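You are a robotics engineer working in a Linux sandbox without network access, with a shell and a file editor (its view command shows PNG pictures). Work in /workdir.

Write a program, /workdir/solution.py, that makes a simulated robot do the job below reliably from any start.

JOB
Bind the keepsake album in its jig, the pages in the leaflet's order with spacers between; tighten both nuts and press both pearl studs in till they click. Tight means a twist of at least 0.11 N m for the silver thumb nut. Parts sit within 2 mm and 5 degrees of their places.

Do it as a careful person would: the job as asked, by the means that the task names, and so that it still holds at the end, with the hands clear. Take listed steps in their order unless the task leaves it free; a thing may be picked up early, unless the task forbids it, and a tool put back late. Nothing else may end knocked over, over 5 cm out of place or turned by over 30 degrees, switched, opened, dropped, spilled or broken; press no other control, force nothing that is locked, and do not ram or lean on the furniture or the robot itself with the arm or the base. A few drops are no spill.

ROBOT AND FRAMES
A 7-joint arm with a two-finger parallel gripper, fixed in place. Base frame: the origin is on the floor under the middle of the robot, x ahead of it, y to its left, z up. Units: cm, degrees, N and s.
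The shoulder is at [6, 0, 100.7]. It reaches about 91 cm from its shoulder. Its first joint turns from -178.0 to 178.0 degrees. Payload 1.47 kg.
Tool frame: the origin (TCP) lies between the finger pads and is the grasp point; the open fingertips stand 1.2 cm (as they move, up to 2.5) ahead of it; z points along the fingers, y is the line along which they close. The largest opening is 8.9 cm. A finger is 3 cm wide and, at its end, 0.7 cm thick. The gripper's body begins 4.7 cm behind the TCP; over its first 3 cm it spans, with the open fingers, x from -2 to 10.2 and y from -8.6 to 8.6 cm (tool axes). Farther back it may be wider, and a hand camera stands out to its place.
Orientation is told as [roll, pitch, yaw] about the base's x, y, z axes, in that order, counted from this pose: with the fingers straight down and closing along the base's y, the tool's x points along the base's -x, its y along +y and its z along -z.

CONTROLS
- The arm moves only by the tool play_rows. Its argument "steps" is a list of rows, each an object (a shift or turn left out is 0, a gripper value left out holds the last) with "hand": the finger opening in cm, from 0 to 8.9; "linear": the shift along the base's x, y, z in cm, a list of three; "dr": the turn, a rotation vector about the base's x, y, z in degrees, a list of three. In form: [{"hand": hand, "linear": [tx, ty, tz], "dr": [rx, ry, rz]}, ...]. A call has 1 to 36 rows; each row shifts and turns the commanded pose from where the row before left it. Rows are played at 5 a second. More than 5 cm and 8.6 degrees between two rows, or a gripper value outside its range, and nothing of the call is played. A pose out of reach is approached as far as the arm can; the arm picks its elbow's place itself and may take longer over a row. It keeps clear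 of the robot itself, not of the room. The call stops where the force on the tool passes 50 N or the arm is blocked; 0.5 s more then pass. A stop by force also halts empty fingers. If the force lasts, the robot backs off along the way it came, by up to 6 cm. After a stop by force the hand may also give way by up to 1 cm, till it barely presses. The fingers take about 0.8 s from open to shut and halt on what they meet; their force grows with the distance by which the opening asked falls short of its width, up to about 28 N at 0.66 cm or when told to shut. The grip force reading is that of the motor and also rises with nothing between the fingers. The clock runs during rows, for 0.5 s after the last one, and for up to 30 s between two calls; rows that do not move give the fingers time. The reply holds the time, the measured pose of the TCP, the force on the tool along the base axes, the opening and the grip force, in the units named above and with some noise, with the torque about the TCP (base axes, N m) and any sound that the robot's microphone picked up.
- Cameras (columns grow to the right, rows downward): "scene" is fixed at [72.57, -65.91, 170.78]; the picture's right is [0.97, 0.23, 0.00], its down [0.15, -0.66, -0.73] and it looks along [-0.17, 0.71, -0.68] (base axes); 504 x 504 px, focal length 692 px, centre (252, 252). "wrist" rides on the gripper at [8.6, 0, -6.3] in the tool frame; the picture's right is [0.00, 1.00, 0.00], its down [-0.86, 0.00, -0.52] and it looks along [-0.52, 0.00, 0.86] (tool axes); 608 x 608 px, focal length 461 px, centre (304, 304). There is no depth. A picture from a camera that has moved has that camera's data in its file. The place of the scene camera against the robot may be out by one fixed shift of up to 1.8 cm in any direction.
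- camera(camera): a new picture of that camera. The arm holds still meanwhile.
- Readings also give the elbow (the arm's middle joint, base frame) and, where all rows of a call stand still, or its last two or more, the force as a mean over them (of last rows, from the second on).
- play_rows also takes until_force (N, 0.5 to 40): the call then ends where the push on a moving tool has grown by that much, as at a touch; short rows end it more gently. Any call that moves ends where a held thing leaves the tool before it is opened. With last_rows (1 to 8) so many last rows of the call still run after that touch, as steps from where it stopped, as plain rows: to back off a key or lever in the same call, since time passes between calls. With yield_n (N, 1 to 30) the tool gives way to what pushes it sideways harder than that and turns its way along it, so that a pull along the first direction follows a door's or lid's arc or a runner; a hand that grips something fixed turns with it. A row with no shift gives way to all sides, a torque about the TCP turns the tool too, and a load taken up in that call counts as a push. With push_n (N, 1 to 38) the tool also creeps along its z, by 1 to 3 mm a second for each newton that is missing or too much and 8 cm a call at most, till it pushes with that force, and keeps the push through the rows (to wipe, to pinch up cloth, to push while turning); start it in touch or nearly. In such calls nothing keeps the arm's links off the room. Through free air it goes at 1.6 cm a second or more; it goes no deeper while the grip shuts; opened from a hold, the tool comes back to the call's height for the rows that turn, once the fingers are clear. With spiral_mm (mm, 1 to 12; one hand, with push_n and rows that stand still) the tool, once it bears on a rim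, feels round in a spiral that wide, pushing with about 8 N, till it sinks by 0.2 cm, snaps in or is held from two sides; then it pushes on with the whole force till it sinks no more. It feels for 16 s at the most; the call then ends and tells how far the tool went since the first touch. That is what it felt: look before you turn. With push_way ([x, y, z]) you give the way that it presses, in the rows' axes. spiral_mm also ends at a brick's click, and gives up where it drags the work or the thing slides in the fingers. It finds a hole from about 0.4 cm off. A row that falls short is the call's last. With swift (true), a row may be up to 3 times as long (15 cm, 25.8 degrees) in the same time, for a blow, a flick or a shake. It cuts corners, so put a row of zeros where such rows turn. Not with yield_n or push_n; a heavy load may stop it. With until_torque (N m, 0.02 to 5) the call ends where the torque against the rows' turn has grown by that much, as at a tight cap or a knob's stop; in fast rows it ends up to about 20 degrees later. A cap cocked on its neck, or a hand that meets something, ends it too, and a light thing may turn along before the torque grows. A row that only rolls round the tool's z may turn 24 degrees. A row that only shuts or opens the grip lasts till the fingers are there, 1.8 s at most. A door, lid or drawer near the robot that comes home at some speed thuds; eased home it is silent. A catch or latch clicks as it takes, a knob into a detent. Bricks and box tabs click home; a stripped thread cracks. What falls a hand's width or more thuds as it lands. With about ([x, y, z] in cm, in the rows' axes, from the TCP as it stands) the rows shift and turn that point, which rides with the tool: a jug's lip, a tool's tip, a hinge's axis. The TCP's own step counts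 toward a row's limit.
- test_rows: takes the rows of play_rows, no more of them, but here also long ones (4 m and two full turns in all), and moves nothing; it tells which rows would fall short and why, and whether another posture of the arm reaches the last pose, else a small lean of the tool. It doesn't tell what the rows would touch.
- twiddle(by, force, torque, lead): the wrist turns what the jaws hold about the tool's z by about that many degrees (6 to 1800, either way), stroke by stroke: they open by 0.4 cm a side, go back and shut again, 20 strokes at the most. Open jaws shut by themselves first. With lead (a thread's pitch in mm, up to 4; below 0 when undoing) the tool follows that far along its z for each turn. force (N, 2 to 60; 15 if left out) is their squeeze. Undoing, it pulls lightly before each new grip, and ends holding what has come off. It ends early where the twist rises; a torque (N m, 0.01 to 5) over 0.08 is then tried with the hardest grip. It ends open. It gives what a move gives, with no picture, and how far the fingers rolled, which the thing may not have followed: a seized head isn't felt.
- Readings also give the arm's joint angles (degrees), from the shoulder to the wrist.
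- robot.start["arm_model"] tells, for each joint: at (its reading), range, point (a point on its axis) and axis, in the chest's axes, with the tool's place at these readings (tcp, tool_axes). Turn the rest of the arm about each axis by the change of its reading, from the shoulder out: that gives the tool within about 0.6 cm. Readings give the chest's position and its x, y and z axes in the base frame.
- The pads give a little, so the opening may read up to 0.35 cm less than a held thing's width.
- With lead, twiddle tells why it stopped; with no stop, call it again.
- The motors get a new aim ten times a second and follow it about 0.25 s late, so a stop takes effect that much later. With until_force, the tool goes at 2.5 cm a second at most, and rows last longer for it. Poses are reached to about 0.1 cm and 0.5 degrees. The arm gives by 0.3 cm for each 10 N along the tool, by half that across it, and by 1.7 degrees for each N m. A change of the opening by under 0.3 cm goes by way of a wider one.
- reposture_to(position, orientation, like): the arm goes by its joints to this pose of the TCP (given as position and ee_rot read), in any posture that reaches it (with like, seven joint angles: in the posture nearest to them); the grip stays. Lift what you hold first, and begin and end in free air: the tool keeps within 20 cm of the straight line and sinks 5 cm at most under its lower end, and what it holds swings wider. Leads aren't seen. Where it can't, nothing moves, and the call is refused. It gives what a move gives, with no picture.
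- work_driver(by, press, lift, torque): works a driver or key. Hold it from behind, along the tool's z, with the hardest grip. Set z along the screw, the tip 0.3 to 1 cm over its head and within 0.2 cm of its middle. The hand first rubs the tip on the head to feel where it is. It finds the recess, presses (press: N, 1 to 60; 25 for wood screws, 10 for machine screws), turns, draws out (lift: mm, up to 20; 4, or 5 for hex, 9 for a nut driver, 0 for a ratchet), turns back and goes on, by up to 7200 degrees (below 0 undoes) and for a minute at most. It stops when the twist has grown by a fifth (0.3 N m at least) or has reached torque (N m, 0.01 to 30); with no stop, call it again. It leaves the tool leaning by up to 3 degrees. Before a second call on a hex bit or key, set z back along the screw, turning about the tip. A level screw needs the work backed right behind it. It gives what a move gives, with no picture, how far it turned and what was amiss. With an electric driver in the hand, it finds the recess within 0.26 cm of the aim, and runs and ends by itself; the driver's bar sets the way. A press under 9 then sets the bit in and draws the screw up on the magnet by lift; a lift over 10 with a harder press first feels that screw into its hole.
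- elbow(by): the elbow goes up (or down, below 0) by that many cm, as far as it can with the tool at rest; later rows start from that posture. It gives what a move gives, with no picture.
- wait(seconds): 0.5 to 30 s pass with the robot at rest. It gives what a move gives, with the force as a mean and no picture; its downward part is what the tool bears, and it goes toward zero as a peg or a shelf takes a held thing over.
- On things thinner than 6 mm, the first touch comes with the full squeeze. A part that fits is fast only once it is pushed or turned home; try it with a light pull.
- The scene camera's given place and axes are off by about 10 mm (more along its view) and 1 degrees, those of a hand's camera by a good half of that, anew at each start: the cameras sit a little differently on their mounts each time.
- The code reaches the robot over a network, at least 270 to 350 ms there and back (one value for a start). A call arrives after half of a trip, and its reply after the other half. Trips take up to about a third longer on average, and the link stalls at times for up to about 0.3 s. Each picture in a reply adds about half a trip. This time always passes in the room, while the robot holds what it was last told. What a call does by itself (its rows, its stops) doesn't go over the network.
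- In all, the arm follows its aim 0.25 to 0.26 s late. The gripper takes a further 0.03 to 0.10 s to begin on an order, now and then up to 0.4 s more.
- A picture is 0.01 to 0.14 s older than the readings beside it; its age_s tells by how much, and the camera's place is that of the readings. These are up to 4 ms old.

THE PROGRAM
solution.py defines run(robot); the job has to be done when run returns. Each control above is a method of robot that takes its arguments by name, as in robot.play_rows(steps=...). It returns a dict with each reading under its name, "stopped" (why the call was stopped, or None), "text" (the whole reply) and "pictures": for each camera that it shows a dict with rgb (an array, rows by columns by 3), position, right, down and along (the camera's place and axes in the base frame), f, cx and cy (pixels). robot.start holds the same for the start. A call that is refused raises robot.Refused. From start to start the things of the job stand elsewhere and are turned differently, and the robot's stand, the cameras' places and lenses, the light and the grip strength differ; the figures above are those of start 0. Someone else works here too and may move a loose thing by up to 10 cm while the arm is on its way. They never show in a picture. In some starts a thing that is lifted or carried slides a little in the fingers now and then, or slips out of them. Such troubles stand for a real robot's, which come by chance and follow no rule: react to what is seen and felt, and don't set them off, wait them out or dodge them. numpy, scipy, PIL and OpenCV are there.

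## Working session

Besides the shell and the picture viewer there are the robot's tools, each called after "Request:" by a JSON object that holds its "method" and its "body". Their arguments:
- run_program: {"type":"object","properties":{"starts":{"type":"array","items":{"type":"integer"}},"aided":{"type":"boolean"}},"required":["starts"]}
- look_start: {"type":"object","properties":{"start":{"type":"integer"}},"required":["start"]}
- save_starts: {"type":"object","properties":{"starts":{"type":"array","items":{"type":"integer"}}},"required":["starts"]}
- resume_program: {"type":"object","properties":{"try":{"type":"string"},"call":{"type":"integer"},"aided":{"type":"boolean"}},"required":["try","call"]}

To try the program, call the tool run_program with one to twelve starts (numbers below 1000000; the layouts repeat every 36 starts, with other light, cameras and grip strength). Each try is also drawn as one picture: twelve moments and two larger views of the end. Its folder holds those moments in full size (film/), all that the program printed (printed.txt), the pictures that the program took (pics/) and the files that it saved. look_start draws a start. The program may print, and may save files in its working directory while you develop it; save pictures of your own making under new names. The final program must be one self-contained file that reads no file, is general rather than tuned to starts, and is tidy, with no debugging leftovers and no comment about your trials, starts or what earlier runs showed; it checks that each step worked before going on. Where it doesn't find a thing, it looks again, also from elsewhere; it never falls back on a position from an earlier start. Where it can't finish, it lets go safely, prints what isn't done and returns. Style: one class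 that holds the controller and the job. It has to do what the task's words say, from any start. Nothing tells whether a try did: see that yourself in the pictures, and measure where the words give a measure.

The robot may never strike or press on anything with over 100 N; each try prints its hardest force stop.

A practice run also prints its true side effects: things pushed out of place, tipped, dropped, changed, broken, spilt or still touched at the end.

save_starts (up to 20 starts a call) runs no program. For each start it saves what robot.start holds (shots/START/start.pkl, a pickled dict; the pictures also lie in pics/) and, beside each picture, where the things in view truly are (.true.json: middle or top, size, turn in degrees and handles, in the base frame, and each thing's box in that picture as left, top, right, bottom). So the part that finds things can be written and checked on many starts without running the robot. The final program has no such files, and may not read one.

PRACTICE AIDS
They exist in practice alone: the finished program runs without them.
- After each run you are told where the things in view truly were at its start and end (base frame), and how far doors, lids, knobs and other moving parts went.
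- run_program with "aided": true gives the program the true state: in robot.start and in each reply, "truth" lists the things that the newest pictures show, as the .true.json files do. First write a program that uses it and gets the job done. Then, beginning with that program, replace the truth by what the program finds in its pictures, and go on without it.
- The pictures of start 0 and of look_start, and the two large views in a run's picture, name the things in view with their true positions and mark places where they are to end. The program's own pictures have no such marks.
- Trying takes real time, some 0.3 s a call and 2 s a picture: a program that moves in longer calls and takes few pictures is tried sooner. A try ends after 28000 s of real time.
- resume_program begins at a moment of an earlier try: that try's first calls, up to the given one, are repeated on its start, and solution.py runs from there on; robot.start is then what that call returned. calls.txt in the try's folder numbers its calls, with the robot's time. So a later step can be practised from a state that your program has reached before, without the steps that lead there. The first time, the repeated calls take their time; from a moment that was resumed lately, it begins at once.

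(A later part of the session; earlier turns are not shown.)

```bash
cd /workdir; cat src/40_stock.py src/70_run.py; cat dev.py drop.py whole.py
```

```text
    # ---------------------------------------------------------------- taking stock

    def look_at(self, target, distance, leans=(31, 20, 40, 10, 50, 0, 60), pixel=(0, -20)):
        """A picture of a point from the first side that the hand can safely get to, or None."""
        obstacles, ahead = self.obstacles(), bearing(self.jig[:3, 0]) - 90
        for farther, lean, side in product((0, 5, 10), leans, (0, -30, 30, -60, 60)):
            tool = self.looking(target, distance + farther, self.tool_axes(ahead + side, lean), pixel)
            if self.reaches(tool) and self.clearance(tool, WIDE_OPEN, obstacles) > 1.5:
                if self.travel(tool, WIDE_OPEN):
                    return self.snap()
        return None

    def read_leaflet(self):
        for distance, leans in ((46, (62, 56, 50)), (52, (56, 50, 44)), (40, (64, 58, 52))):
            view = self.look_at(carry(self.jig, (2, 16, 11)), distance, leans)
            sheet = view and self.spot_leaflet(view)
            order = sheet is not None and self.page_order(view, sheet)
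            if order:
                self.fixtures["leaflet"] = [box(sheet, 21.1, (-15.6, 15), (-19, 0.2))]
                return order
        raise Unfinished("the leaflet could not be read")

    def loose(self, kind):
        return [part for part in self.parts if part.kind is kind and not part.done]

    def placed(self, kind):
        return [part for part in self.parts if part.kind is kind and part.done]

    def survey(self, wanted=None, aside=(0, 0)):
        """Looks over the table: all of it, or until a part of the wanted kind turns up."""
        for x, y, distance in SURVEY:
            if not self.loose(wanted):
                self.take_stock(carry(self.jig, (x + aside[0], y + aside[1], 0)), distance)

    def take_stock(self, spot, distance=32):
        """Looks down on a spot and notes the parts, the rests and the bare table around it."""
        spot = np.r_[spot[:2], self.table]
        view = self.look_at(spot, distance)
        if view is None:
            return
        for kind in (SPACER, COVER, *PAGES):
            if kind is SPACER or not self.placed(kind):
                for frame in self.spot_plates(view, kind, spot, 26):
                    if not self.threaded(kind, frame) and (kind is not SPACER or frame[2, 3] < self.table + 4):
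                        self.enter(kind, frame, view)
        for kind, place in self.small_things(view, spot + 0.9 * Z, 26):
            self.enter(kind, pose(place=place), view)
        for cover in self.placed(COVER):
            for kind, place in self.small_things(view, cover.frame[:3, 3] + 0.8 * Z, 6):
                x, y, _ = local(cover.frame, place)
                if max(abs(x) - PAGE_LENGTH / 2, abs(y) - PAGE_WIDTH / 2, 1 - np.hypot(abs(x) - POST_X, y - POST_Y)) < 0:
                    self.enter(kind, pose(place=place), view)
        for rest, kinds in ((SPACER_REST, [SPACER]), (PAGE_REST, PAGES)):
            places = [part.frame[:3, 3] for kind in kinds for part in self.loose(kind)]
            if rest.name not in self.fixtures and len(places) > 3 and length(np.mean(places, 0) - spot) < 18:
                self.note_rest(view, rest, np.mean(places, 0), 23)
        bare = self.flatten(view, self.bare_table(view), self.jig, MAP_HALF, MAP_SCALE)
        self.tabletop |= cv2.morphologyEx(bare, cv2.MORPH_CLOSE, np.ones((9, 9)))

    def note_rest(self, view, rest, around, radius):
        """Notes a rest and its rails, if the picture shows it within a radius of a point."""
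        for frame in self.spot_plates(view, rest, around, radius)[:1]:
            frame = pose(turn(Z * bearing(frame[:3, 0])), (*frame[:2, 3], self.table + 0.8))
            self.fixtures[rest.name] = [box(frame, *rest.spans)] + [
                box(frame @ shift(x), 0.4, rest.width / 2, (0, 0.8)) for x in rest.rails]

    def threaded(self, kind, frame):
        """Whether a plate at this pose has both posts through its holes."""
        holes = local(self.album, carry(frame, [(x, y, 0) for x, y, _ in kind.holes[:2]]))
        return (length(np.c_[abs(holes[:, 0]) - POST_X, holes[:, 1] - POST_Y]) < 0.5).all()

    def enter(self, kind, frame, view):
        """Notes a part that was seen, unless it is known from a better view."""
        pixel = self.project(view, frame[:3, 3])
        seen = Record(kind=kind, frame=frame, doubt=length(pixel - view.centre), done=False, grip=None)
        for part in self.parts:
            apart = length(self.project(view, part.frame[:3, 3]) - pixel)
            if (part.kind is kind and not part.done and (kind is not SPACER or apart < 18) if kind.flat
                    else not part.kind.flat and apart < 20):
                if seen.doubt < part.doubt and not part.done:
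                    vars(part).update(vars(seen))
                return
        if kind.flat or self.misses(seen) < 3:
            self.parts.append(seen)

    def misses(self, part):
        """How often a close look has found nothing where this part seems to be."""
        return sum(kind is part.kind and length(place - part.frame[:3, 3]) < 1.5 for kind, place in self.missed)

    def lose(self, part):
        """Forgets where a part was, and looks for it around there."""
        self.parts = [other for other in self.parts if other is not part]
        self.take_stock(part.frame[:3, 3])

    def miss(self, part):
        """Notes that a part could not be had at its place, and looks for it anew."""
        self.missed.append((part.kind, part.frame[:3, 3]))
        self.lose(part)

    def examine(self, part):
        """Takes a close look at a part, and tells whether it is there."""
        place, kind = part.frame[:3, 3], part.kind
        if kind.flat:
            view = self.look_at(place, 22)
            frame = view and self.confirm_plate([view], kind, part.frame)
        else:
            views = [self.look_at(place, 19, pixel=(aside, -60)) for aside in (-170, 170)]
            part.kind, frame = all(views) and self.confirm_round(views, place) or (kind, None)
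        if frame is None:
            self.miss(part)
            return False
        part.frame, part.doubt = frame, 0
        self.parts = [other for other in self.parts if other is part or other.done or other.kind is not part.kind
                      or length((other.frame - frame)[:3, 3]) > 0.8]
        return part.kind is kind

    def find(self, kind):
        """The handiest loose part of a kind; the table is searched again if none is known."""
        for aside in ((0, 0), (-5, 6), (5, -6)):
            self.survey(kind, aside)
        if not self.loose(kind):
            raise Unfinished(f"no {kind.name} was found")
        return min(self.loose(kind), key=lambda part: (self.misses(part), length(part.frame[:3, 3] - SHOULDER)))

    # ---------------------------------------------------------------- the job

    def build_stack(self):
        """Stacks a spacer and a page in turn, in the leaflet's order, and the front cover last."""
        self.find_jig()
        pages, top = self.read_leaflet(), BACK_COVER_TOP
        self.survey()
        for page in pages + [COVER]:
            for kind in (SPACER, page):
                top += kind.size[2] + 0.007
                self.stack(kind, top)
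        self.restore_rest()

    def fasten_nuts(self):
        """Screws on both nuts, then tries them again, since each draws the stack down under the other."""
        for nut in [self.fasten(x) for x in (-POST_X, POST_X)]:
            if not any(self.tighten(nut) for _ in range(3)):
                raise Unfinished("a nut did not stay tight")

    def press_studs(self):
        for x in (-STUD_X, STUD_X):
            self.press_stud(x)

    def leave(self):
        """Sets down whatever is held, puts the page rest back and takes the hand clear."""
        if self.holding():
            self.put_down()
        if self.jig is not None:
            self.restore_rest()
            self.withdraw()

    def do_job(self):
        steps = [("stacking the album", self.build_stack), ("tightening the nuts", self.fasten_nuts),
                 ("pressing in the studs", self.press_studs), ("seating the album in its jig", self.seat_album)]
        try:
            while steps:
                steps[0][1]()
                steps.pop(0)
            print("The album is bound.")
        except (Unfinished, self.robot.Refused) as trouble:
            print(f"Stopped, since {trouble}. Not done: {', '.join(name for name, _ in steps)}.")
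        try:
            self.leave()
        except (Unfinished, self.robot.Refused) as trouble:
            print(f"The hand could not be cleared, since {trouble}.")


def run(robot):
    AlbumBinder(robot).do_job()
import sys, pickle, copy; sys.path.insert(0,'/workdir')
from main import *
np.set_printoptions(precision=2,suppress=True,linewidth=220)
def say(m):
    for n in ('steps.txt','log.txt'):
        with open(n,'a') as f: print(m,file=f)
class Dev(AlbumBinder):
    verbose=True
    def play(s,path,**k):
        r=super().play(path,**k); l=s.reading
        g=path[-1] if len(path) else s.tool
        with open('log.txt','a') as f: print(f"{l['t']:.0f} play",s.tool[:3,3] if s.jig is None else local(s.jig,s.tool[:3,3]),'lag',local(s.aim,s.tool[:3,3]) if not r else '',turn_between(g,s.tool).round(1),(r or '')[:40],'F',l['ft_force'],'o',l['opening'],np.round(l['joint angles']).astype(int),file=f)
        return r
    def note(s,r,aim=None):
        if r.get('heard'): say(f"{r.get('t')} HEARD {r['heard']}")
        return super().note(r,aim)
    def snap(s):
        r=s.listen(s.robot.camera(camera='wrist')); v=s.hand_view(r['pictures']['wrist']); s.n=getattr(s,'n',0)+1; s.truth=r.get('truth',[])
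        pickle.dump(dict(truth=s.truth,f=v.focal,centre=v.centre,parts=[(p.kind.name,p.frame,p.done) for p in s.parts],held=s.held and (s.held.kind.name,s.held.grip),rgb=v.rgb.astype(np.uint8),tool=v.tool,opening=s.reading['opening'],mount=s.mount,jig=s.jig,tint=s.tint,fixtures=s.fixtures),open(f'v{s.n:03d}.pkl','wb')); return v
def loadview(f):
    d=pickle.load(open(f,'rb')); b=AlbumBinder(Record(start=dict(ee_rot=[0,0,0],position=[0,0,0],opening=d['opening'],stopped=None,pictures=dict(wrist=dict(right=X,down=Y,along=Z,position=Z)))))
    b.tool=d['tool']; b.mount=d['mount']; b.jig=d['jig']; b.tint=d['tint']; b.fixtures=d.get('fixtures',{})
    if b.jig is not None: b.table=b.jig[2,3]
    b.truth=d.get('truth',[]); b.parts=[Record(kind=KINDS[n],frame=F,done=dn,doubt=0,grip=None) for n,F,dn in d.get('parts',[])]; b.d=d
    cx,cy=d.get('centre',np.array([303.5,303.5]))+0.5
    return b,b.hand_view(dict(rgb=d['rgb'],f=d.get('f',460.7),cx=cx,cy=cy))
def sv(n,im): cv2.imwrite(f'/workdir/v/{n}.png',np.clip(im,0,255).astype(np.uint8)[:,:,::-1])
def quickstart(c):
    c.verbose=False; c.find_jig(); print('cal',c.jig[:3,3],bearing(c.jig[:3,0]),(np.linalg.inv(CAMERA_MOUNT)@c.mount)[:3,3])

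def desc(F,J=None):
    if J is not None: F=np.linalg.inv(J)@F
    return f"{F[:3,3]} yaw {bearing(F[:3,0]):.1f} tilt {(F[:3,:3].T@swing(Z,F[:3,2]))[:2].round(1)}"
KINDS={k.name:k for k in list(globals().values())+PAGES if isinstance(k,Record) and hasattr(k,'name')}
def saving(c,names=('survey','stack','fasten','press_stud')):
    def wrap(name):
        base=getattr(c,name)
        def f(*a,**k):
            r=base(*a,**k)
            if name!='survey' or not a:
                c.note(c.robot.wait(seconds=0.5),c.aim); c.k=getattr(c,'k',0)+1; save(c,f's{c.k}')
            return r
        setattr(c,name,f)
    for n in names:
        if hasattr(c,n): wrap(n)
    _twiddle(c)
def _twiddle(c):
    base=c.robot.twiddle
    def f(**k):
        r=base(**k); say(f"{r['t']:.0f} twiddle {local(c.jig,r['position'])} {extra(r)[-170:]}"); return r
    c.robot.twiddle=f
def save(c,name):
    """keep the controller's state, to go on with resume_program"""
    d={k:v for k,v in vars(c).items() if k not in('robot','reading') and not callable(v)}
    pickle.dump(d,open(name+'.state','wb')); print('SAVED',name,'t',c.reading['t'])
def restore(robot,path):
    r=robot.wait(seconds=0.5); c=Dev(Record(start=r)); c.robot=robot; d=pickle.load(open('/workdir/runs/'+path+'.state','rb')); vars(c).update(d)
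    for p in c.parts: p.kind=KINDS[p.kind.name]
    c.note(r,d['aim']); return c
def extra(r):
    keys=('t:','position','ee_rot','ft_force','wrist_torque','opening','grasp_force','joint angles','elbow','chest','mean force')
    return ' | '.join(l for l in r['text'].split('\n') if not l.startswith(keys))
def tr(r,name):
    return [(t['centre'],t['yaw'],t['tilt']) for t in r.get('truth',[]) if name in t['name']]

def _wrap(name,show):
    base=getattr(AlbumBinder,name)
    def f(s,*a,**k):
        r=base(s,*a,**k)
        try: m=show(s,r,*a,**k)
        except Exception as e: m='ERR '+repr(e)
        if m is not None:
            m=f"{s.reading['t']:.0f} v{getattr(s,'n',0)} {name}: {m}"
            with open('steps.txt','a') as f: print(m,file=f)
            with open('log.txt','a') as f: print(m,file=f)
        return r
    setattr(Dev,name,f)
def gd(g): return f"{g[:3,3]} pitch {bearing(np.array([-g[2,2],g[0,2]])):.1f} roll {np.degrees(np.arcsin(g[1,2])):.1f}"
def lean_of(T): return f"lean {angle(T[:3,2],-Z):.0f} yaw {bearing(T[:3,1])-90:.0f}"
_wrap('examine',lambda s,r,p:f"{r} {p.kind.name} {desc(p.frame,s.jig)}")
_wrap('lose',lambda s,r,p:f"{p.kind.name} was {local(s.jig,p.frame[:3,3])} now {[local(s.jig,q.frame[:3,3]).round(1).tolist() for q in s.loose(p.kind)]}")
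_wrap('grip_at',lambda s,r,p,k:f"{r} {p.kind.name} {desc(p.frame,s.jig)} {lean_of(k.tool)} d{k.depth:.2f} o{s.reading['opening']} {gd(p.grip) if p.grip is not None else ''}")
_wrap('measure_grip',lambda s,r:f"{r} {gd(s.held.grip)} {s.dbg}")
_wrap('pick',lambda s,r,p,f=None:None if r else f"{r} {p.kind.name} {desc(p.frame,s.jig)}")
_wrap('put_down',lambda s,r:f"{local(s.jig,s.tool[:3,3])} {lean_of(s.tool)}")
_wrap('on_posts',lambda s,r,k,seat:f"{k.name} {r is not None and desc(r,seat)} {s.dbg[0]}")
_wrap('press_down',lambda s,r,t:f"{t}")
_wrap('follow',lambda s,r,p,o=None:None if r else f"FAILED path {p and len(p)} {s.reading['stopped']} {np.round(s.reading['joint angles'])}")
_wrap('ease_to',lambda s,r,g,h,t=2.5:f"stopped at {local(s.jig,s.tool[:3,3])-local(s.jig,g[:3,3])} F {s.reading['ft_force']} {s.reading['stopped'][:40]}" if r else None)
_wrap('tighten',lambda s,r,n:f"{r} {local(s.jig,s.tool[:3,3])} {extra(s.reading)[-150:]}")
_wrap('insert',lambda s,r,k,m,d:f"{bool(r)} {k.name} mouth {local(s.jig,m)} foot {r and local(s.jig,carry(s.tool@r.grip,(0,0,k.spans[2][0])))}")
_wrap('view_album',lambda s,r:f"{desc(r[1],s.jig)}")
_wrap('lifts_album',lambda s,r:r or None)
_wrap('calibrate',lambda s,r,b:f"{r} {desc(s.jig)} mount {local(CAMERA_MOUNT,s.mount[:3,3])} {turn_between(CAMERA_MOUNT,s.mount)}")
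_wrap('read_leaflet',lambda s,r:[k.name[:-5] for k in r])
_wrap('survey',lambda s,r,*a:None if a else ' '.join(f"{p.kind.name.split()[0 if p.kind.flat else 1]}{local(s.jig,p.frame[:3,3]).round(1)}" for p in s.parts)+' '+str(list(s.fixtures)))
_wrap('slide_rest',lambda s,r,w:f"{r} {w@s.jig[:3,:3]} now {local(s.jig,s.fixtures['page rest'][0][:3,3])}")
_wrap('hook',lambda s,r,p:f"{r} {desc(p.frame,s.jig)} {lean_of(s.tool)}")
_wrap('swivel',lambda s,r,p:f"{r} {desc(p.frame,s.jig)} {lean_of(s.tool)}")
_wrap('note_rest',lambda s,r,v,k,a,rad:f"{k.name} {k.name in s.fixtures and desc(s.fixtures[k.name][0],s.jig)[:32]}")
_wrap('nut_on_post',lambda s,r,v,f:f"{r is not None and desc(r,f)}")
_wrap('go_home',lambda s,r:f"{np.round(s.reading['joint angles'])}")
_wrap('seat_album',lambda s,r:'done')
_wrap('leave_nut',lambda s,r:None)
import sys; sys.path.insert(0,'/workdir')
from dev import *
import dev
class Dropper(Dev):
    P=0.3
    def follow(s,path,opening=None):
        part=s.held
        if part and path and len(path)>3 and not getattr(part,'fell',0) and s.falls.get(part.kind.name,0)<2 and s.rng.random()<s.P:
            k=s.rng.integers(1,len(path)+1); s.play(path[:k],rest=0)
            s.falls[part.kind.name]=s.falls.get(part.kind.name,0)+(1 if part.kind is SPACER or not part.kind.flat else 2)
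            say(f"{s.reading['t']:.0f} DROP {part.kind.name} {k}/{len(path)} {desc(s.tool@part.grip,s.jig)}")
            s.set_hand(part.kind.width+0.8); s.set_hand(max(0,part.kind.width-1.5)); return False
        return super().follow(path,opening)
def run(robot):
    c=Dropper(robot); c.falls={}; c.rng=np.random.default_rng(int(robot.start['pictures']['wrist']['rgb'].sum())%100000); dev._twiddle(c); c.do_job(); print('t',c.reading['t'],c.falls)
import sys; sys.path.insert(0,'/workdir')
from dev import *
import dev
def run(robot):
    c=Dev(robot); dev._twiddle(c); c.do_job(); print('t',c.reading['t'])
```

```bash
cd /workdir; cat src/45_pick.py
```

```text
    # ---------------------------------------------------------------- picking up

    def ease_to(self, goal, heights, touch=2.5):
        """Comes down on a pose by stages, making good the arm's lag; tells whether it was stopped."""
        return any(self.play([self.corrected(moved(goal, height * Z))], step=0.2, rest=2, until_force=touch)
                   for height in heights)

    def plate_pinches(self, part):
        """Ways to pinch a plate across its width, square to it or with the fingertips level.

        Each way is its cost, its depth and the tool's pose.
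        """
        kind, roll = part.kind, np.degrees(np.arcsin(part.frame[2, 1]))
        for slant, side in product((roll,) if kind is SPACER or abs(roll) < 3 else (0, roll), (0, 180)):
            stand = nudge(part.frame, (-slant, 0, 0, 0, 0, 0))
            slant = abs(slant) * (kind is not SPACER)
            stand = nudge(stand, (0, 0, side, 0, 0, -kind.width / 2 * np.sin(np.radians(slant))))
            for lean in (0, 7, -7, 14, -14, 22, -22, 30, 38, 46, 53, 58):
                axes = self.tool_axes(0, lean)
                for offset, depth in product((0, 0.8, -0.8, 1.6, -1.6, 2.5, 3.5),
                                             (0.55, 0.45, 0.35, 0.28, 0.2, 0.14)):
                    tips = (offset, 0, FINGER_HALF_WIDTH * abs(axes[2, 0]) - depth)
                    yield (abs(lean) / 10 + 0.7 * abs(offset) + slant / 4 - 5 * depth, depth,
                           stand @ pose(axes, tips - self.fingertip(kind.width) * axes[:, 2]))

    def round_pinches(self, part):
        """Ways to pinch a nut or a stud across its axis, best those that let it be stood upright."""
        axis, bite = part.frame[:3, 2], 0.4 if part.kind is NUT else 0.24
        yaws = range(0, 360, 15) if abs(axis[2]) > 0.99 else bearing(axis) + np.array([0, 180])
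        for yaw in yaws:
            pitch = bearing((turn(Z * -yaw) @ axis)[[2, 0]]) if axis[2] < 0.99 else 0
            for lean in {np.clip(pitch, -22, 56), -20, -10, 0, 10, 20, 30, 40, 48, 56}:
                askew = (lean - pitch + 180) % 360 - 180
                left = abs(askew - np.clip(askew, -22, 56))
                axes = self.tool_axes(yaw, lean)
                for offset, share in product((0, 0.5, -0.5, 0.9, -0.9, 1.15, -1.15), (1, 0.75, 0.5)):
                    middle = (offset, 0, self.fingertip(part.kind.width) - share * bite)
                    yield (left / 4 + abs(askew) / 20 + abs(offset) - 3 * share, share * bite + 0.2,
                           pose(axes, part.frame[:3, 3] - axes @ middle))

    def failures(self, tool):
        """How often a pinch like this one has come to nothing."""
        return sum((abs(tool - other) < (0.3, 0.3, 0.3, 1.2)).all() for other in self.failed_pinches)

    def choose_pinch(self, part, suits=None):
        """The best pinch that is in reach and clear of other things, and whose grip suits, or None."""
        def cost(way):
            return way[0] - way[2][:3, 1] @ self.tool[:3, 1] / 4 + 1.5 * self.failures(way[2])

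        obstacles, width, unsuitable = self.obstacles(part), part.kind.width, set()
        ways = self.plate_pinches(part) if part.kind.flat else self.round_pinches(part)
        for _, depth, tool in sorted(ways, key=cost):
            grip, raised = np.linalg.inv(tool) @ part.frame, moved(tool, 3 * Z)
            key = tuple(grip[:3, 0 if part.kind.flat else 2:].round(2).flat)
            if key in unsuitable or not (self.reaches(tool) and self.reaches(raised, 0.3)):
                continue
            for opening in (width + 1.2, width + 0.7):
                hand = self.hand_boxes(tool, opening)
                if (gap(hand[:6] + self.finger_boxes(tool, width), obstacles) > 0.05
                        and gap(hand[6:] + self.hand_boxes(raised, opening), obstacles) > 0.5):
                    if suits is None or suits(grip):
                        return Record(tool=tool, opening=opening, depth=depth)
                    unsuitable.add(key)
                    break
        return None

    def last_look(self, part):
        """The pose of a part that still lies under the hand, or None."""
        view = self.snap()
        if part.kind.flat:
            return self.confirm_plate([view], part.kind, part.frame)
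        frame, share = self.fit([view], part.kind, part.frame, (0.2, 0.1), (1, 1, 9, 20, 20, 20))
        return part.frame if share > 0.5 and length(frame[:3, 3] - part.frame[:3, 3]) < 0.15 else None

    def pick(self, part, suits=None):
        """Picks a part up in a way that suits, after a last look from just above it.

        A part that has eluded that look before, but was found there again, is hidden and taken unseen.
        Returns None if there is no such way, else whether the part came along.
        """
        plan = self.choose_pinch(part, suits)
        if plan is None:
            return None
        hovers = (moved(plan.tool, up * Z - back * plan.tool[:3, 2]) for up, back in ((6, 0), (3, 3), (3, 0)))
        if not any(self.reaches(hover, 0.3) and self.travel(hover, plan.opening) for hover in hovers):
            self.failed_pinches.append(plan.tool)
            return None
        frame = self.last_look(part)
        if frame is None and not part.doubt and self.misses(part) > 1:
            frame = part.frame
        if frame is None:
            self.failed_pinches.append(plan.tool)
            self.miss(part)
            return False
        part.frame, part.doubt = frame, 0
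        pinch = self.choose_pinch(part, suits)
        if not pinch or length(turn_between(plan.tool, pinch.tool)) > 25 or length((plan.tool - pinch.tool)[:3, 3]) > 3:
            return False
        if not self.grip_at(part, pinch):
            self.failed_pinches.append(pinch.tool)
        return self.held is part

    def grip_at(self, part, pinch):
        """Comes down, shuts the fingers and lifts; tells whether the part came along.

        A page that lies flat is pinched gently, with the fingertips pressed onto what it lies on.
        """
        pressed, width = moved(pinch.tool, -0.3 * Z), part.kind.width
        others = [box(other.frame, *other.kind.spans) for other in self.parts if other is not part]
        shallow = pinch.depth < 0.25 and gap(self.finger_boxes(pressed, width + 0.75), others) > 0
        opening = width + 0.75 if shallow else pinch.opening
        self.play([moved(pinch.tool, 3 * Z), moved(pinch.tool, 1.6 * Z)], hand=opening, step=1.5, rest=2)
        if self.ease_to(pinch.tool, (1.0, 0)) and not shallow:
            self.play([moved(self.tool, 0.08 * Z)])
        if self.tool[2, 3] - pinch.tool[2, 3] < pinch.depth - 0.08 * (not shallow):
            if shallow:
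                self.play([self.corrected(moved(pinch.tool, -0.6 * Z))], step=0.2, rest=3)
            self.set_hand(width - 0.45 if shallow else max(0, width - 1.5))
            self.held, part.grip = part, np.linalg.inv(self.tool) @ part.frame
        part.doubt = np.inf
        by_posts = gap([box(part.frame, *part.kind.spans)], self.fixtures["posts"]) < 0.3
        self.play([moved(self.tool if shallow else self.aim, 0.6 * Z)], step=0.3, rest=0)
        self.play([moved(self.aim, (POST_TOP if by_posts else 2.4) * Z)], step=1.2)
        return self.holding(0 if shallow else 0.1)

    def holding(self, give=0.1):
        """Whether the part is still between the fingers; if not, it is taken to lie under them."""
        part = self.held
        if part and not (1 - give) * part.kind.width - 0.35 < self.reading["opening"] < 1.1 * part.kind.width + 0.05:
            part.frame, self.held = self.tool @ part.grip, None
            part.frame[2, 3] = min(part.frame[2, 3], self.table + 1.5)
            self.set_hand(part.kind.width + 0.7)
        return self.held is not None

    def measure_grip(self):
        """Finds how the held part lies in the fingers; tells whether it could."""
        part, view = self.held, self.snap()
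        guess = self.tool @ part.grip
        if part.kind.flat:
            stiffness = (2 if part.kind is SPACER else 0.1, 0.05, 0, 0, 0, 0)
            fits = (self.fit([view], part.kind, guess @ shift(slip), (0.8, 0.5, 0.25, 0.12), stiffness)
                    for slip in (0, 1, -1, 2, -2))
        else:
            guesses = [guess] + [frame for _, frame in self.round_guesses(view, part.kind, guess[:3, 3])[:2]]
            fits = (self.fit([view], part.kind, self.squared(frame), (0.2, 0.12, 0.08), (9, 0.3, 9, 9, 9, 9))
                    for frame in guesses)
        support = 0.7
        for frame, share in fits:
            if share > support:
                part.grip, support = np.linalg.inv(self.tool) @ frame, share
            if support > 0.82:
                break
        return support > 0.7

    def squared(self, frame):
        """A round part's pose with its axis square to the fingers' closing, which is then its y."""
        closing = self.tool[:3, 1]
        across = unit(np.cross(closing, frame[:3, 2]))
        return pose(np.c_[across, closing, np.cross(across, closing)], frame[:3, 3])

    # ---------------------------------------------------------------- putting down

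    def let_go(self, rise=5.0):
        part, self.held = self.held, None
        part.frame = self.tool @ part.grip
        self.set_hand(min(self.reading["opening"], part.kind.width) + 0.85)
        self.play([moved(self.aim, 1.0 * Z), moved(self.aim, rise * Z)], step=1.5, rest=2)

    def on_table(self, points):
        cells = ((local(self.jig, points)[:, :2] + MAP_HALF) * MAP_SCALE).round().astype(int)
        return self.tabletop[tuple(np.clip(cells[:, ::-1], 0, np.subtract(self.tabletop.shape, 1)).T)].all()

    def resting_places(self, part):
        """Tool poses that set the held part on free table, as nearly upright as the hand allows."""
        kind, (x, _, z), obstacles = part.kind, part.grip[:3, 2], self.obstacles()[1:]
        pitch = bearing(np.array([-z, x]))
        lean, ahead = np.clip(pitch, -21, 56), bearing(self.jig[:3, 0])
        next_leans = (0,) if abs(pitch - lean) < 20 else (0, 54)
        body = corners(box(np.eye(4), *kind.spans)) if kind.flat else np.r_[kind.rims, kind.skin]
        spots = sorted(lattice(range(-30, 52, 2), range(-16, 9, 2), range(-210, 31, 30)),
                       key=lambda spot: length((spot - (0, -10, -60)) * (1, 1, 0.04)))
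        for margin, (x, y, side) in product((1.5, 0.3), spots):
            place, tool = carry(self.jig, (x, y, 0)), pose(self.tool_axes(ahead + side, lean))
            yaw = bearing((tool @ part.grip)[:3, 0]) if kind.flat else ahead + side
            room = box(pose(turn(Z * yaw), place), kind.spans[0] + margin, kind.width / 2 + margin + 0.5, (0, 2))
            if not self.on_table(corners(room)) or gap([room], obstacles) < 0:
                continue
            fingers = np.concatenate([corners(solid) for solid in self.finger_boxes(tool, kind.width)])
            lowest = np.r_[carry(tool @ part.grip, body), fingers][:, 2].min()
            tool[:3, 3] = place - (*(tool @ part.grip)[:2, 3], lowest - 0.06)
            later = [pose(axes, place + Z - self.fingertip(kind.width) * axes[:, 2] + axes[2, 0] * Z)
                     for axes in (self.tool_axes(ahead + side, other) for other in next_leans)]
            if all(self.reaches(other) and self.reaches(moved(other, 6 * Z))
                   and gap(self.hand_boxes(other, kind.width + 1.2), obstacles) > margin / 1.5
                   for other in [tool] + later):
                yield tool

    def put_down(self):
        """Sets the held part down for a better grip: on free table, or else back where it lay."""
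        back = self.held.frame @ np.linalg.inv(self.held.grip)
        for tool in chain(islice(self.resting_places(self.held), 3), [back]):
            arrived = self.travel(moved(tool, 3 * Z))
            if not self.holding():
                return
            if arrived:
                self.ease_to(tool, (0.8, 0))
                self.let_go()
                return
        raise Unfinished(f"there was no room to put the {self.held.kind.name} down")

    # ---------------------------------------------------------------- things that no pinch can take

    def slide_rest(self, way):
        """Slides the emptied page rest over the table by one of its rails; tells whether it did."""
        solids = self.fixtures[PAGE_REST.name]
        for rail in solids[2:4]:
            frame = pose(turn(Z * bearing(rail[:3, 1])), carry(rail, (0, -0.25, 1)))
            pinch = self.choose_pinch(Record(kind=RAIL, frame=frame))
            if pinch and self.travel(moved(pinch.tool, 3 * Z), pinch.opening) and not self.ease_to(pinch.tool, (1, 0)):
                self.set_hand(0)
                start, gripped = self.tool, self.reading["opening"] > 0.3
                self.play([moved(self.aim, way * gripped)], step=0.5, rest=2, until_force=10)
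                way = (self.tool - start)[:3, 3] * (1, 1, 0)
                self.fixtures[PAGE_REST.name] = [moved(solid, way) for solid in solids]
                self.set_hand(pinch.opening)
                self.play([moved(self.aim, 4 * Z)], step=1.5)
                return gripped
        return False

    def make_room(self, part):
        """Slides the emptied page rest away from a plate that lies by it; tells whether it did."""
        rest = self.fixtures.get(PAGE_REST.name)
        if not rest or self.rest_home is not None or gap([box(part.frame, *part.kind.spans)], rest) > 5:
            return False
        others = [solid for solid in self.obstacles(part)[1:] if not any(solid is own for own in rest)]
        table, outward = cv2.convexHull(cv2.findNonZero(self.tabletop)), part.frame[:3, 3] - SHOULDER
        for way in sorted(lattice((0, -2, -4), (-4, -6, -8), (0,)) @ self.jig[:3, :3].T, key=outward.dot):
            middle = (local(self.jig, rest[0][:3, 3] + way)[:2] + MAP_HALF) * MAP_SCALE
            room = gap([moved(rest[0], way), moved(rest[0], way / 2)], others)
            if (cv2.pointPolygonTest(table, tuple(middle), True) > 4 * MAP_SCALE
                    and room > min(1, gap(rest[:1], others) - 0.1)):
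                self.rest_home = rest[0][:3, 3]
                return self.slide_rest(way)
        return False

    def restore_rest(self):
        """Slides the page rest back to where it stood, and looks for it anew where the fingers miss it."""
        for _ in range(4 if self.rest_home is not None else 0):
            place = self.fixtures[PAGE_REST.name][0][:3, 3]
            if length(self.rest_home - place) < 1:
                self.rest_home = None
                return
            view = not self.slide_rest(self.rest_home - place) and self.look_at(place, 40)
            if view:
                self.note_rest(view, PAGE_REST, place, 10)

    def tiptoe(self, place, heading, lean, opening):
        """The pose that leans along a heading, with the fingers' lowest corners on both sides of a place."""
        axes = self.tool_axes(heading + 180, lean)
        return pose(axes, place - axes @ (-FINGER_HALF_WIDTH, 0, self.fingertip(opening)))

    def swivels(self, part, obstacles):
        """Ways to turn a plate lengthwise toward the robot, each as its cost and the tool's poses."""
        ahead, half = bearing(part.frame[:3, 3] - SHOULDER), part.kind.width / 2
        for side, skew, offset, last in product((0, 180), (44, 34), (0, 1.5), (20, 8)):
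            frame = nudge(part.frame, (0, 0, side, 0, 0, 0))
            off = (bearing(frame[:3, 0]) - ahead + 180) % 360 - 180
            sense = np.sign(off)
            stagger = sense * half * np.tan(np.radians(skew))
            edges = carry(frame, [(stagger - offset, half, 0), (-stagger - offset, -half, 0)])
            spin = pose(turn(Z * (sense * (FORK_SKEW - last) - off)), edges.mean(0)) @ shift(*-edges.mean(0))
            room = min(gap([box(spin @ frame, *part.kind.spans)], obstacles[1:]), 0.5)
            headings = np.linspace(ahead + off - sense * skew, ahead - sense * last, 14)
            for depth, lean in product((0.6, 0.35, 0.25), (30, 38, 46, 54)) if 50 - last < abs(off) < 105 else ():
                pivot = np.r_[edges.mean(0)[:2], max(edges[:, 2].min() - depth, self.table + 0.04)]
                yield (abs(off) / 20 - room - last / 20 - 5 * depth + lean / 50,
                       [self.tiptoe(pivot, heading, lean, FORK_OPENING) for heading in headings])

    def swivel(self, part):
        """Turns a plate where it lies, between open fingers that stand astride it askew."""
        obstacles, body = self.obstacles(part), [box(part.frame, *part.kind.spans)]
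        for _, tools in sorted(self.swivels(part, obstacles), key=lambda way: way[0]):
            above = moved(tools[0], 2.5 * Z)
            if (all(self.reaches(tool, 0.3) for tool in (tools[0], tools[-1], above))
                    and self.clearance(tools[0], FORK_OPENING, body) > 0.05
                    and all(self.clearance(tool, FORK_OPENING, obstacles) > 0.03 for tool in tools)):
                if not self.travel(above, FORK_OPENING):
                    return False
                self.ease_to(tools[0], (1.0, 0))
                self.play([self.corrected(tool) for tool in tools[1:]])
                self.play([moved(self.tool, Z), moved(self.tool, 3 * Z)], hand=WIDE_OPEN, step=1.5)
                return True
        return False

    def hook(self, part):
        """Draws a plate toward the robot, with the shut fingertips behind its far edge."""
        obstacles = self.obstacles(part)
        near = np.sign(((SHOULDER - part.frame[:3, 3]) * (1, 1, 0)) @ part.frame[:3, :3])
        for x, depth, lean in product((3, 4.3, 0), (0.33, 0.22), (30, 38, 46, 54, 58)):
            edge = carry(part.frame, (near[0] * x, -near[1] * part.kind.width / 2, -depth))
            out = unit((edge - SHOULDER) * (1, 1, 0))
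            tool = self.tiptoe(edge + 0.55 * out, bearing(out), lean, 0)
            hand = self.hand_boxes(tool, 0) + self.hand_boxes(moved(tool, -HOOK_PULL * out), 0)
            if self.reaches(tool, 0.2) and gap(hand, obstacles) > 0.03 and self.travel(moved(tool, 2.5 * Z), 0):
                self.ease_to(tool, (1.0, 0))
                self.play([moved(self.aim, -HOOK_PULL * out)], step=0.4, until_force=6)
                self.play([moved(self.tool, 0.4 * out + Z), moved(self.tool, 4 * Z)], step=1.5)
                return True
        return False

    def bring_near(self, part):
        """Shifts a part that no pinch can take, if it is a wide plate, and looks for it again."""
        wide = part.kind.width == PAGE_WIDTH
        if wide and (part.kind is COVER and self.make_room(part) or self.swivel(part) or self.hook(part)):
            self.lose(part)
        else:
            self.miss(part)

    def rearrange(self, part):
        """Deals with a part that offers no suitable grip: by a closer look around it, or by shifting it."""
        body = [box(part.frame, *part.kind.spans)]
        doubtful = [part] if part.doubt else [
            other for other in self.parts
            if other.doubt and not other.done and gap([box(other.frame, *other.kind.spans)], body) < 1.5]
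        for other in doubtful:
            self.examine(other)
        if not doubtful:
            picked = self.pick(part)
            if picked:
                self.measure_grip()
                self.put_down()
            elif picked is None:
                self.bring_near(part)

    def fetch(self, kind, suits):
        """Gets a part of this kind into the fingers with a grip that suits, shifting it first if need be."""
        for _ in range(20):
            part = self.find(kind)
            if (part.doubt == np.inf or part.doubt and not kind.flat) and not self.examine(part):
                continue
            picked = self.pick(part, suits)
            if picked:
                return part
            if picked is None:
                self.rearrange(part)
        raise Unfinished(f"a {kind.name} could not be picked up")
```

```bash
cd /workdir; cat src/60_job.py; cat st.sh t11.py t22.py ed.py
```

```text
    # ---------------------------------------------------------------- the stack

    def release_height(self, seat, grip, kind):
        """How far over its seat a plate must be let go for the fingers to stay clear, or None."""
        if abs(grip[1, 2]) > 0.12:
            return None
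        obstacles = self.obstacles()
        for height in np.arange(0.05, min(0.9, self.table + POST_TOP - seat[2, 3] - 0.25), 0.05):
            tool = moved(seat @ np.linalg.inv(grip), height * Z)
            if not (self.reaches(tool) and self.reaches(moved(tool, 6 * Z), 0.3)):
                return None
            if gap(self.hand_boxes(tool, kind.width + 0.7) + self.finger_boxes(tool, kind.width), obstacles) > 0.1:
                return height
        return None

    def thread_plate(self, seat):
        """Lowers the held plate over the posts and lets it go just over its seat; tells whether it did."""
        part = self.held
        entry = moved(seat, (self.table + POST_TOP + part.kind.size[2] - seat[2, 3]) * Z)
        for aside in ((0, 0), (0, 0), (0.15, 0), (-0.15, 0), (0, 0.15), (0, -0.15)):
            above = moved(entry @ np.linalg.inv(part.grip), 1.6 * Z)
            if not (self.travel(above) and self.holding() and self.measure_grip()):
                return False
            height = self.release_height(seat, part.grip, part.kind)
            if height is None:
                return False
            if not self.ease_to(entry @ shift(*aside) @ np.linalg.inv(part.grip), (1.0, 0.6, 0.25, -0.5), 8):
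                tool = moved(seat @ np.linalg.inv(part.grip), height * Z)
                self.ease_to(tool, np.linspace(self.tool[2, 3] - tool[2, 3], 0, 3)[1:], 8)
                if self.holding():
                    self.let_go()
                return True
            self.play([moved(self.aim, 1.8 * Z)], step=0.6)
            if not self.holding():
                return False
        return False

    def on_posts(self, kind, seat):
        """The pose of a plate that has the posts through it, at its seat or hanging over it, or None."""
        stiffness = (2 if kind is SPACER else 0.1, 0.1, 0, 0, 0, 0)
        for pixel in ((0, -170), (90, -60)):
            view, fits = self.look_at(seat[:3, 3], 20, pixel=pixel), []
            for height in np.arange(0, self.table + POST_TOP + 0.4 - seat[2, 3], 0.8) if view else ():
                guess = moved(seat, height * Z)
                if length(self.face_colour(view, kind, guess)[:2] - kind.colour) < 0.22:
                    frame, share = self.fit([view], kind, guess, (0.5, 0.3, 0.15), stiffness)
                    if share > 0.55 and self.threaded(kind, frame) and frame[2, 3] > seat[2, 3] - 0.35:
                        fits.append((share, frame))
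                        if share > 0.85:
                            break
            if fits:
                return max(fits, key=lambda fit: fit[0])[1]
        return None

    def press_down(self, top):
        """Pushes whatever hangs on the posts down to that height, with a fingertip outside each post."""
        tool = pose(self.tool_axes(bearing(self.album[:3, 0]) - 90),
                    carry(self.album, (0, POST_Y + 0.7, top + self.fingertip(8.4))))
        above = moved(tool, (POST_TOP + 1 - top) * Z)
        if self.travel(above, 8.4):
            self.ease_to(tool, np.linspace(POST_TOP + 0.6 - top, 0.05, 4), 6)
            self.play([above], step=1.5)

    def stack(self, kind, top):
        """Puts the next plate on the posts, with its upper face at that height."""
        def seat():
            return self.album @ shift(0, POST_Y if kind is SPACER else 0, top)

        for _ in range(5):
            part = self.fetch(kind, lambda grip: self.release_height(seat(), grip, kind) is not None)
            self.thread_plate(seat())
            if self.holding():
                self.put_down()
                continue
            for _ in range(3):
                frame = self.on_posts(kind, seat())
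                if frame is None:
                    break
                if frame[2, 3] < self.table + top + 0.3 and angle(frame[:3, 2], Z) < 4:
                    if kind is not SPACER:
                        self.note_album(frame)
                    part.frame, part.done = seat(), True
                    return
                self.press_down(top)
        raise Unfinished(f"a {kind.name} would not go onto the posts")

    # ---------------------------------------------------------------- nuts and studs

    def upright_tool(self, kind, grip, seat, spare):
        """The tool pose that holds a round part upright at its seat, with room to open, or None."""
        obstacles, up = self.obstacles(), grip[:3, 2]
        lean = bearing(np.array([-up[2], up[0]]))
        for side in (-90, 0, -180, -60, -120, -30, -150, 30, -210, 90) if abs(up[1]) < 0.3 and -30 < lean < 65 else ():
            axes = self.tool_axes(bearing(self.album[:3, 0]) + side, lean)
            tool = pose(axes, seat - axes @ grip[:3, 3])
            hand = self.hand_boxes(tool, kind.width + 0.85)
            if (self.reaches(tool) and self.reaches(moved(tool, 4 * Z)) and gap(hand[6:], obstacles) > 0.4
                    and gap(hand[:6] + self.finger_boxes(tool, kind.width), obstacles) > spare):
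                return tool
        return None

    def view_album(self):
        """Two close views of the front cover on the stack, which also tell its pose."""
        cover = self.placed(COVER)[0]
        views = [self.look_at(cover.frame[:3, 3], 18, pixel=(aside, -60)) for aside in (-130, 130)]
        if not all(views):
            raise Unfinished("the album could not be looked at")
        for view, part in product(views, self.placed(NUT) + self.placed(STUD)):
            self.blank(view, view.clear, box(part.frame, *part.kind.spans))
        frame, share = self.fit(views, COVER, cover.frame, (0.5, 0.3, 0.15))
        if share < 0.5:
            raise Unfinished("the front cover is not in its place")
        cover.frame = frame
        self.note_album(frame)
        return views, frame

    def lifts_album(self):
        """Raises the held part a little, and goes back down if the album comes along with it."""
        low, before = self.tool, self.snap()
        self.play([moved(self.aim, 0.32 * Z)], step=0.2, rest=2)
        after = self.snap()
        points = carry(self.placed(COVER)[0].frame, lattice(np.arange(-5.6, 5.7, 0.1), np.arange(-2.7, 2.8, 0.1), (0,)))
        points = points[self.shown(before, points) & self.shown(after, points)]
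        with_hand, with_table = (abs(self.sample(view, after.rgb, points) - self.sample(before, before.rgb, points)).mean()
                                 for view in (before, after))
        if with_hand < with_table:
            self.ease_to(low, (0,), 3)
        return with_hand < with_table

    def insert(self, kind, mouth, depth):
        """Fetches a round part and touches down with it around a point until its foot sinks in there.

        The first touch is beside the point: it tells how far from the camera the part is held.
        Returns the part, still held, or None.
        """
        def seated(grip, spare=-0.1):
            return self.upright_tool(kind, grip, mouth - (kind.spans[2][0] + depth) * Z, spare)

        part, clicks = self.fetch(kind, lambda grip: seated(grip, 0.22) is not None), self.clicks
        for probes in PROBES:
            tool = seated(part.grip)
            if tool is None or not (self.travel(moved(tool, 1.7 * Z)) and self.holding() and self.measure_grip()):
                break
            tool = seated(part.grip)
            if tool is None or not self.travel(moved(tool, 1.7 * Z)):
                break
            for along, across in (BESIDE, *probes):
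                aside = along * np.cross(tool[:3, 1], Z) + across * tool[:3, 1]
                self.ease_to(moved(tool, aside + depth * Z), (0.8, 0.55, 0.35, -depth - 0.4), 3)
                if not self.holding():
                    return None
                if self.clicks > clicks:
                    return part
                high = self.tool[2, 3] - tool[2, 3] - depth
                if (along, across) == BESIDE:
                    ray = tool[:3, :3] @ (part.grip - self.mount)[:3, 3]
                    error = ray * np.clip(high, -0.35, 0.35) / ray[2]
                    part.grip, tool = moved(part.grip, -error @ tool[:3, :3]), moved(tool, error)
                elif high < -depth / 2:
                    return part
                if self.lifts_album():
                    return part
        if self.holding():
            self.put_down()
        return None

    def straddle(self, nut):
        """Sets the open fingers on both sides of a nut on its post; tells whether it could."""
        tool = pose(self.tool_axes(bearing(self.album[:3, 0]) - 90),
                    nut.frame[:3, 3] + (self.fingertip(NUT.width) - 0.25) * Z)
        return self.travel(moved(tool, 3 * Z), NUT.width + 1.2) and not self.ease_to(tool, (1.6, 1.0, 0))

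    def leave_nut(self):
        self.set_hand(NUT.width + 1.2)
        self.play([moved(self.aim, 1.0 * Z), moved(self.aim, 4 * Z)], step=1.5, rest=2)

    def tighten(self, nut):
        """Takes the nut anew along its axis and turns it until it resists; tells whether it did."""
        if not self.straddle(nut):
            return False
        start = self.tool
        for _ in range(4):
            reason = self.note(self.robot.twiddle(by=1800, force=15, torque=NUT_TORQUE, lead=NUT_LEAD))["stopped"]
            if reason:
                break
        nut.frame = moved(nut.frame, (self.tool[2, 3] - start[2, 3]) * Z)
        self.leave_nut()
        stall = re.search(r"about ([\d.]+) N m", reason or "")
        return "torque asked" in (reason or "") or bool(stall) and float(stall[1]) > TIGHT_ENOUGH

    def seat_album(self):
        """Draws the bound album off the jig's rim by a nut, if one of its edges stands too high."""
        nut = self.placed(NUT)[0]
        for _ in range(4):
            cover = self.view_album()[1]
            edges = lattice((-PAGE_LENGTH / 2, PAGE_LENGTH / 2), (-PAGE_WIDTH / 2, PAGE_WIDTH / 2), (0,))
            excess = carry(cover, edges)[:, 2] - self.table - np.tile((FORE_EDGE_TOP, SPINE_TOP), 2)
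            if excess.max() < 0.26:
                return
            nut.frame = cover @ shift(np.sign(local(cover, nut.frame[:3, 3])[0]) * POST_X, POST_Y, 0.65)
            if self.straddle(nut):
                self.set_hand(NUT.width - 0.5)
                way = unit(self.album[:3, :3] @ (-excess @ np.sign(edges)))
                self.play([moved(self.aim, 0.35 * way)], step=0.1, rest=2, until_force=4)
                self.leave_nut()
        raise Unfinished("the album does not lie flat in its jig")

    def nut_on_post(self, views, foot):
        """The pose of a nut that the views show on the post at this pose, or None."""
        fits = [self.fit(views, NUT, foot @ shift(z=height), (0.2, 0.12, 0.08), (9, 9, 9, 3, 3, 0))
                for height in (0.65, 0.9, 1.15, 1.4)]
        frame, share = max(fits, key=lambda fit: fit[1])
        return frame if share > 0.6 and length(local(foot, frame[:3, 3])[:2]) < 0.3 else None

    def fasten(self, x):
        """Screws a nut down tight on the post at this x, and returns it."""
        nut = None
        for _ in range(6):
            views, cover = self.view_album()
            foot = cover @ shift(x, POST_Y)
            seen = nut and self.nut_on_post(views, foot)
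            if seen is None:
                if nut:
                    self.lose(nut)
                guess = pose(place=carry(foot, POST_PROUD * Z))
                tip, share = self.fit(views, POST, guess, (0.2, 0.12, 0.08), (9, 9, 9, 3, 3, 3))
                nut = self.insert(NUT, (tip if share > 0.6 else guess)[:3, 3], 0.4)
                if not nut:
                    continue
                self.let_go(3)
            else:
                nut.frame = seen
            if self.tighten(nut):
                nut.frame, nut.done = foot @ shift(z=0.65), True
                return nut
        raise Unfinished("a nut would not go onto its post")

    def press_stud(self, x):
        """Sets a stud into the cover's hole at this x and presses it till it clicks."""
        for _ in range(6):
            hole, clicks = self.view_album()[1] @ shift(x, STUD_Y), self.clicks
            stud = self.insert(STUD, hole[:3, 3], 0.3)
            if not stud:
                continue
            self.let_go(3)
            tool = pose(self.tool_axes(bearing(self.album[:3, 0]) - 90),
                        carry(hole, (0, -0.3, 1.1 + self.fingertip(0))))
            if self.clicks == clicks and self.travel(moved(tool, 2 * Z), 0):
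                self.ease_to(tool, (1.0, 0), 4)
                for force in (10, 20, 30):
                    if self.clicks == clicks:
                        self.play([], rest=6, push_n=force)
                self.play([moved(self.tool, 3 * Z)], step=1.0)
            if self.clicks > clicks:
                stud.frame, stud.done = hole @ shift(z=0.35), True
                return
        raise Unfinished("a stud would not click in")
#!/bin/bash
# st.sh RUN from-pattern count
grep -v -E "measure_grip: True|ease_to" runs/$1/steps.txt | grep -A${3:-20} -m1 -E "$2" | sed 's/  */ /g' | cut -c1-${4:-160}
from t4 import *
import sys
def full(run,ns,c=3,size=450):
    ims=[]
    for n in ns:
        d=pickle.load(open(f'runs/{run}/v{n:03d}.pkl','rb')); im=cv2.resize(d['rgb'],(size,size),interpolation=cv2.INTER_AREA); cv2.putText(im,str(n),(4,16),0,0.6,(255,0,0),2); ims.append(im)
    mont(ims,c)
if __name__=='__main__':
    full(sys.argv[1],[int(a) for a in sys.argv[2].split(',')],int(sys.argv[3]) if len(sys.argv)>3 else 3,int(sys.argv[4]) if len(sys.argv)>4 else 450)
from dev import *
import glob,sys
for r in sys.argv[1:]:
    fs=sorted(glob.glob(f'runs/{r}/v*.pkl')); last={}
    for f in fs[-14:]:
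        d=pickle.load(open(f,'rb'))
        for t in d['truth']:
            p=local(d['jig'],t['centre'])
            if abs(p[0])<6 and abs(p[1])<4: last[(t['name'],t.get('id',round(p[2]/0.3) if 'spacer' in t['name'] else np.sign(p[0]) if t['name'][0] in 'sp' and 'page' not in t['name'] else 0))]=(p,t)
    print(r)
    for k,(p,t) in sorted(last.items(),key=lambda kv:kv[1][0][2]): print('  ',k[0][:12],p,'yaw',round(t['yaw']-bearing(d['jig'][:3,0]),1),'tilt',t['tilt'])
print(t)
def sub(f,a,b):
    f='/workdir/src/'+f if not f.startswith('/') else f
    s=open(f).read(); assert s.count(a)==1,(f,a,s.count(a)); open(f,'w').write(s.replace(a,b))
def cut(f,a,b,new):
    """replace from a up to (not including) b"""
    f='/workdir/src/'+f
    s=open(f).read(); assert s.count(a)==1,(f,a,s.count(a)); i=s.index(a); j=s.index(b,i+1) if b else len(s); open(f,'w').write(s[:i]+new+s[j:])
```

```bash
cd /workdir; ls runs/040* | head -40; ls runs | tail -20; cat runs/040*211*/steps.txt | head -30; head -30 runs/040*211*/log.txt | cut -c1-200
```

```text
runs/040_start173:
calls.txt
film
film.png
log.txt
pics
printed.txt
solution.py
steps.txt
v001.pkl
v002.pkl
v003.pkl
v004.pkl
v005.pkl
v006.pkl
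v007.pkl
v008.pkl
v009.pkl
v010.pkl
v011.pkl
v012.pkl
v013.pkl
v014.pkl
v015.pkl
v016.pkl
v017.pkl
v018.pkl
v019.pkl
v020.pkl
v021.pkl
v022.pkl
v023.pkl
v024.pkl
v025.pkl
v026.pkl
v027.pkl
v028.pkl
v029.pkl
v030.pkl
v031.pkl
039_start162
039_start163
039_start164
039_start165
039_start166
039_start167
039_start168
039_start171
040_start173
040_start176
040_start177
040_start178
040_start179
040_start181
040_start184
040_start186
040_start192
040_start194
040_start197
040_start211
4 v0 go_home: [  37.  -14.   -3.  116.   -1.   78. -101.]
7 v0 follow: FAILED path 1 None [  14.   59.   -5.   22.   27.  108. -108.]
36 v8 calibrate: ERR TypeError("'NoneType' object is not subscriptable")
44 v8 go_home: [  39.  -14.   -6.  117.   -2.   78. -100.]
51 v9 go_home: [  37.  -14.   -3.  117.   -1.   78. -102.]
59 v10 go_home: [  39.  -14.   -6.  117.   -1.   78. -101.]
72 v11 go_home: [  36.  -15.   -3.  117.   -1.   78. -101.]
4 v0 go_home: [  37.  -14.   -3.  116.   -1.   78. -101.]
7 play [ 66.44  23.48 101.48] lag [0. 0. 0.] [-1.2 -1.5  0.8]  F [0.0, -0.2, 0.0] o 8.86 [  14   59   -5   22   27  108 -108]
7 v0 follow: FAILED path 1 None [  14.   59.   -5.   22.   27.  108. -108.]
10 play [ 59.2   25.56 100.57] lag [-0.1   0.06 -0.03] [-0.   0.3 -0.1]  F [0.1, 0.3, -0.1] o 8.86 [  22   32   -9   68   27   92 -118]
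14 play [62.74 29.97 87.8 ] lag [-0.07  0.03 -0.06] [ 0.2  0.2 -0.3]  F [-0.8, -0.2, -0.4] o 8.86 [  38   40  -15   77   11   65 -110]
17 play [64.62 30.62 90.12] lag [-0.12  0.13 -0.07] [ 0.1  0.2 -0.4]  F [0.5, -0.1, -0.6] o 8.86 [  48   33  -22   89   -1   47 -101]
20 play [56.08 25.13 86.98] lag [-0.02  0.08 -0.09] [ 0.3  0.1 -0.4]  F [-0.1, 0.5, 0.0] o 8.86 [ 44  19 -22 113  29  43 -74]
23 play [56.8  24.45 86.43] lag [ 0.12  0.2  -0.01] [-0.1  0.1 -0.1]  F [-0.7, 0.3, -0.3] o 8.86 [ 49  16 -23 125  38  20 -48]
26 play [58.33 23.82 87.32] lag [0.09 0.2  0.09] [ 0.2 -0.2 -0.3]  F [-0.5, 0.7, 1.0] o 8.86 [ 64  26 -42 110  21  42   5]
28 play [58.33 23.83 87.32] lag [ 0.   -0.01 -0.01] [0. 0. 0.]  F [-0.1, 0.1, 0.6] o 8.86 [ 57  23 -34 110  15  41   9]
31 play [62.68 30.14 87.69] lag [-0.1  -0.1   0.05] [ 0.1 -0.1 -0.1]  F [-0.7, 0.9, -0.8] o 8.86 [ 52  44 -36  76  26  68  62]
33 play [62.73 30.17 87.71] lag [0. 0. 0.] [0. 0. 0.]  F [0.0, 0.8, -0.7] o 8.86 [32 39 -6 77  4 64 74]
36 play [63.56 31.65 86.12] lag [ 0.13 -0.02 -0.1 ] [-0.1  0.3 -0. ]  F [-1.2, -0.3, -0.2] o 8.86 [ 46  53 -16  60 -13  77  90]
36 v8 calibrate: ERR TypeError("'NoneType' object is not subscriptable")
44 v8 go_home: [  39.  -14.   -6.  117.   -2.   78. -100.]
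47 play [ 64.8   -4.44 100.77] lag [ 0.01  0.02 -0.2 ] [ 0.2 -0.2  0.2]  F [-0.4, 1.0, 0.2] o 8.86 [   3   34  -27   68   36   95 -122]
51 v9 go_home: [  37.  -14.   -3.  117.   -1.   78. -102.]
54 play [ 39.15  48.74 100.82] lag [ 0.12  0.02 -0.2 ] [0.2 0.2 0.1]  F [0.1, -0.7, -0.3] o 8.86 [  42   32    7   69   20   90 -114]
59 v10 go_home: [  39.  -14.   -6.  117.   -1.   78. -101.]
64 play [ 54.85 -33.28 100.39] lag [-0.13  0.17  0.15] [ 0.2 -0.1  0.1]  F [0.5, -0.5, -0.5] o 8.86 [ -18   39  -44   66   46  100 -127]
67 play [ 54.91 -33.38 100.4 ] lag [-0.12  0.05 -0.01] [0. 0. 0.]  F [-1.2, -0.3, 1.0] o 8.86 [ -40   33   -6   68   26   91 -117]
72 v11 go_home: [  36.  -15.   -3.  117.   -1.   78. -101.]
```

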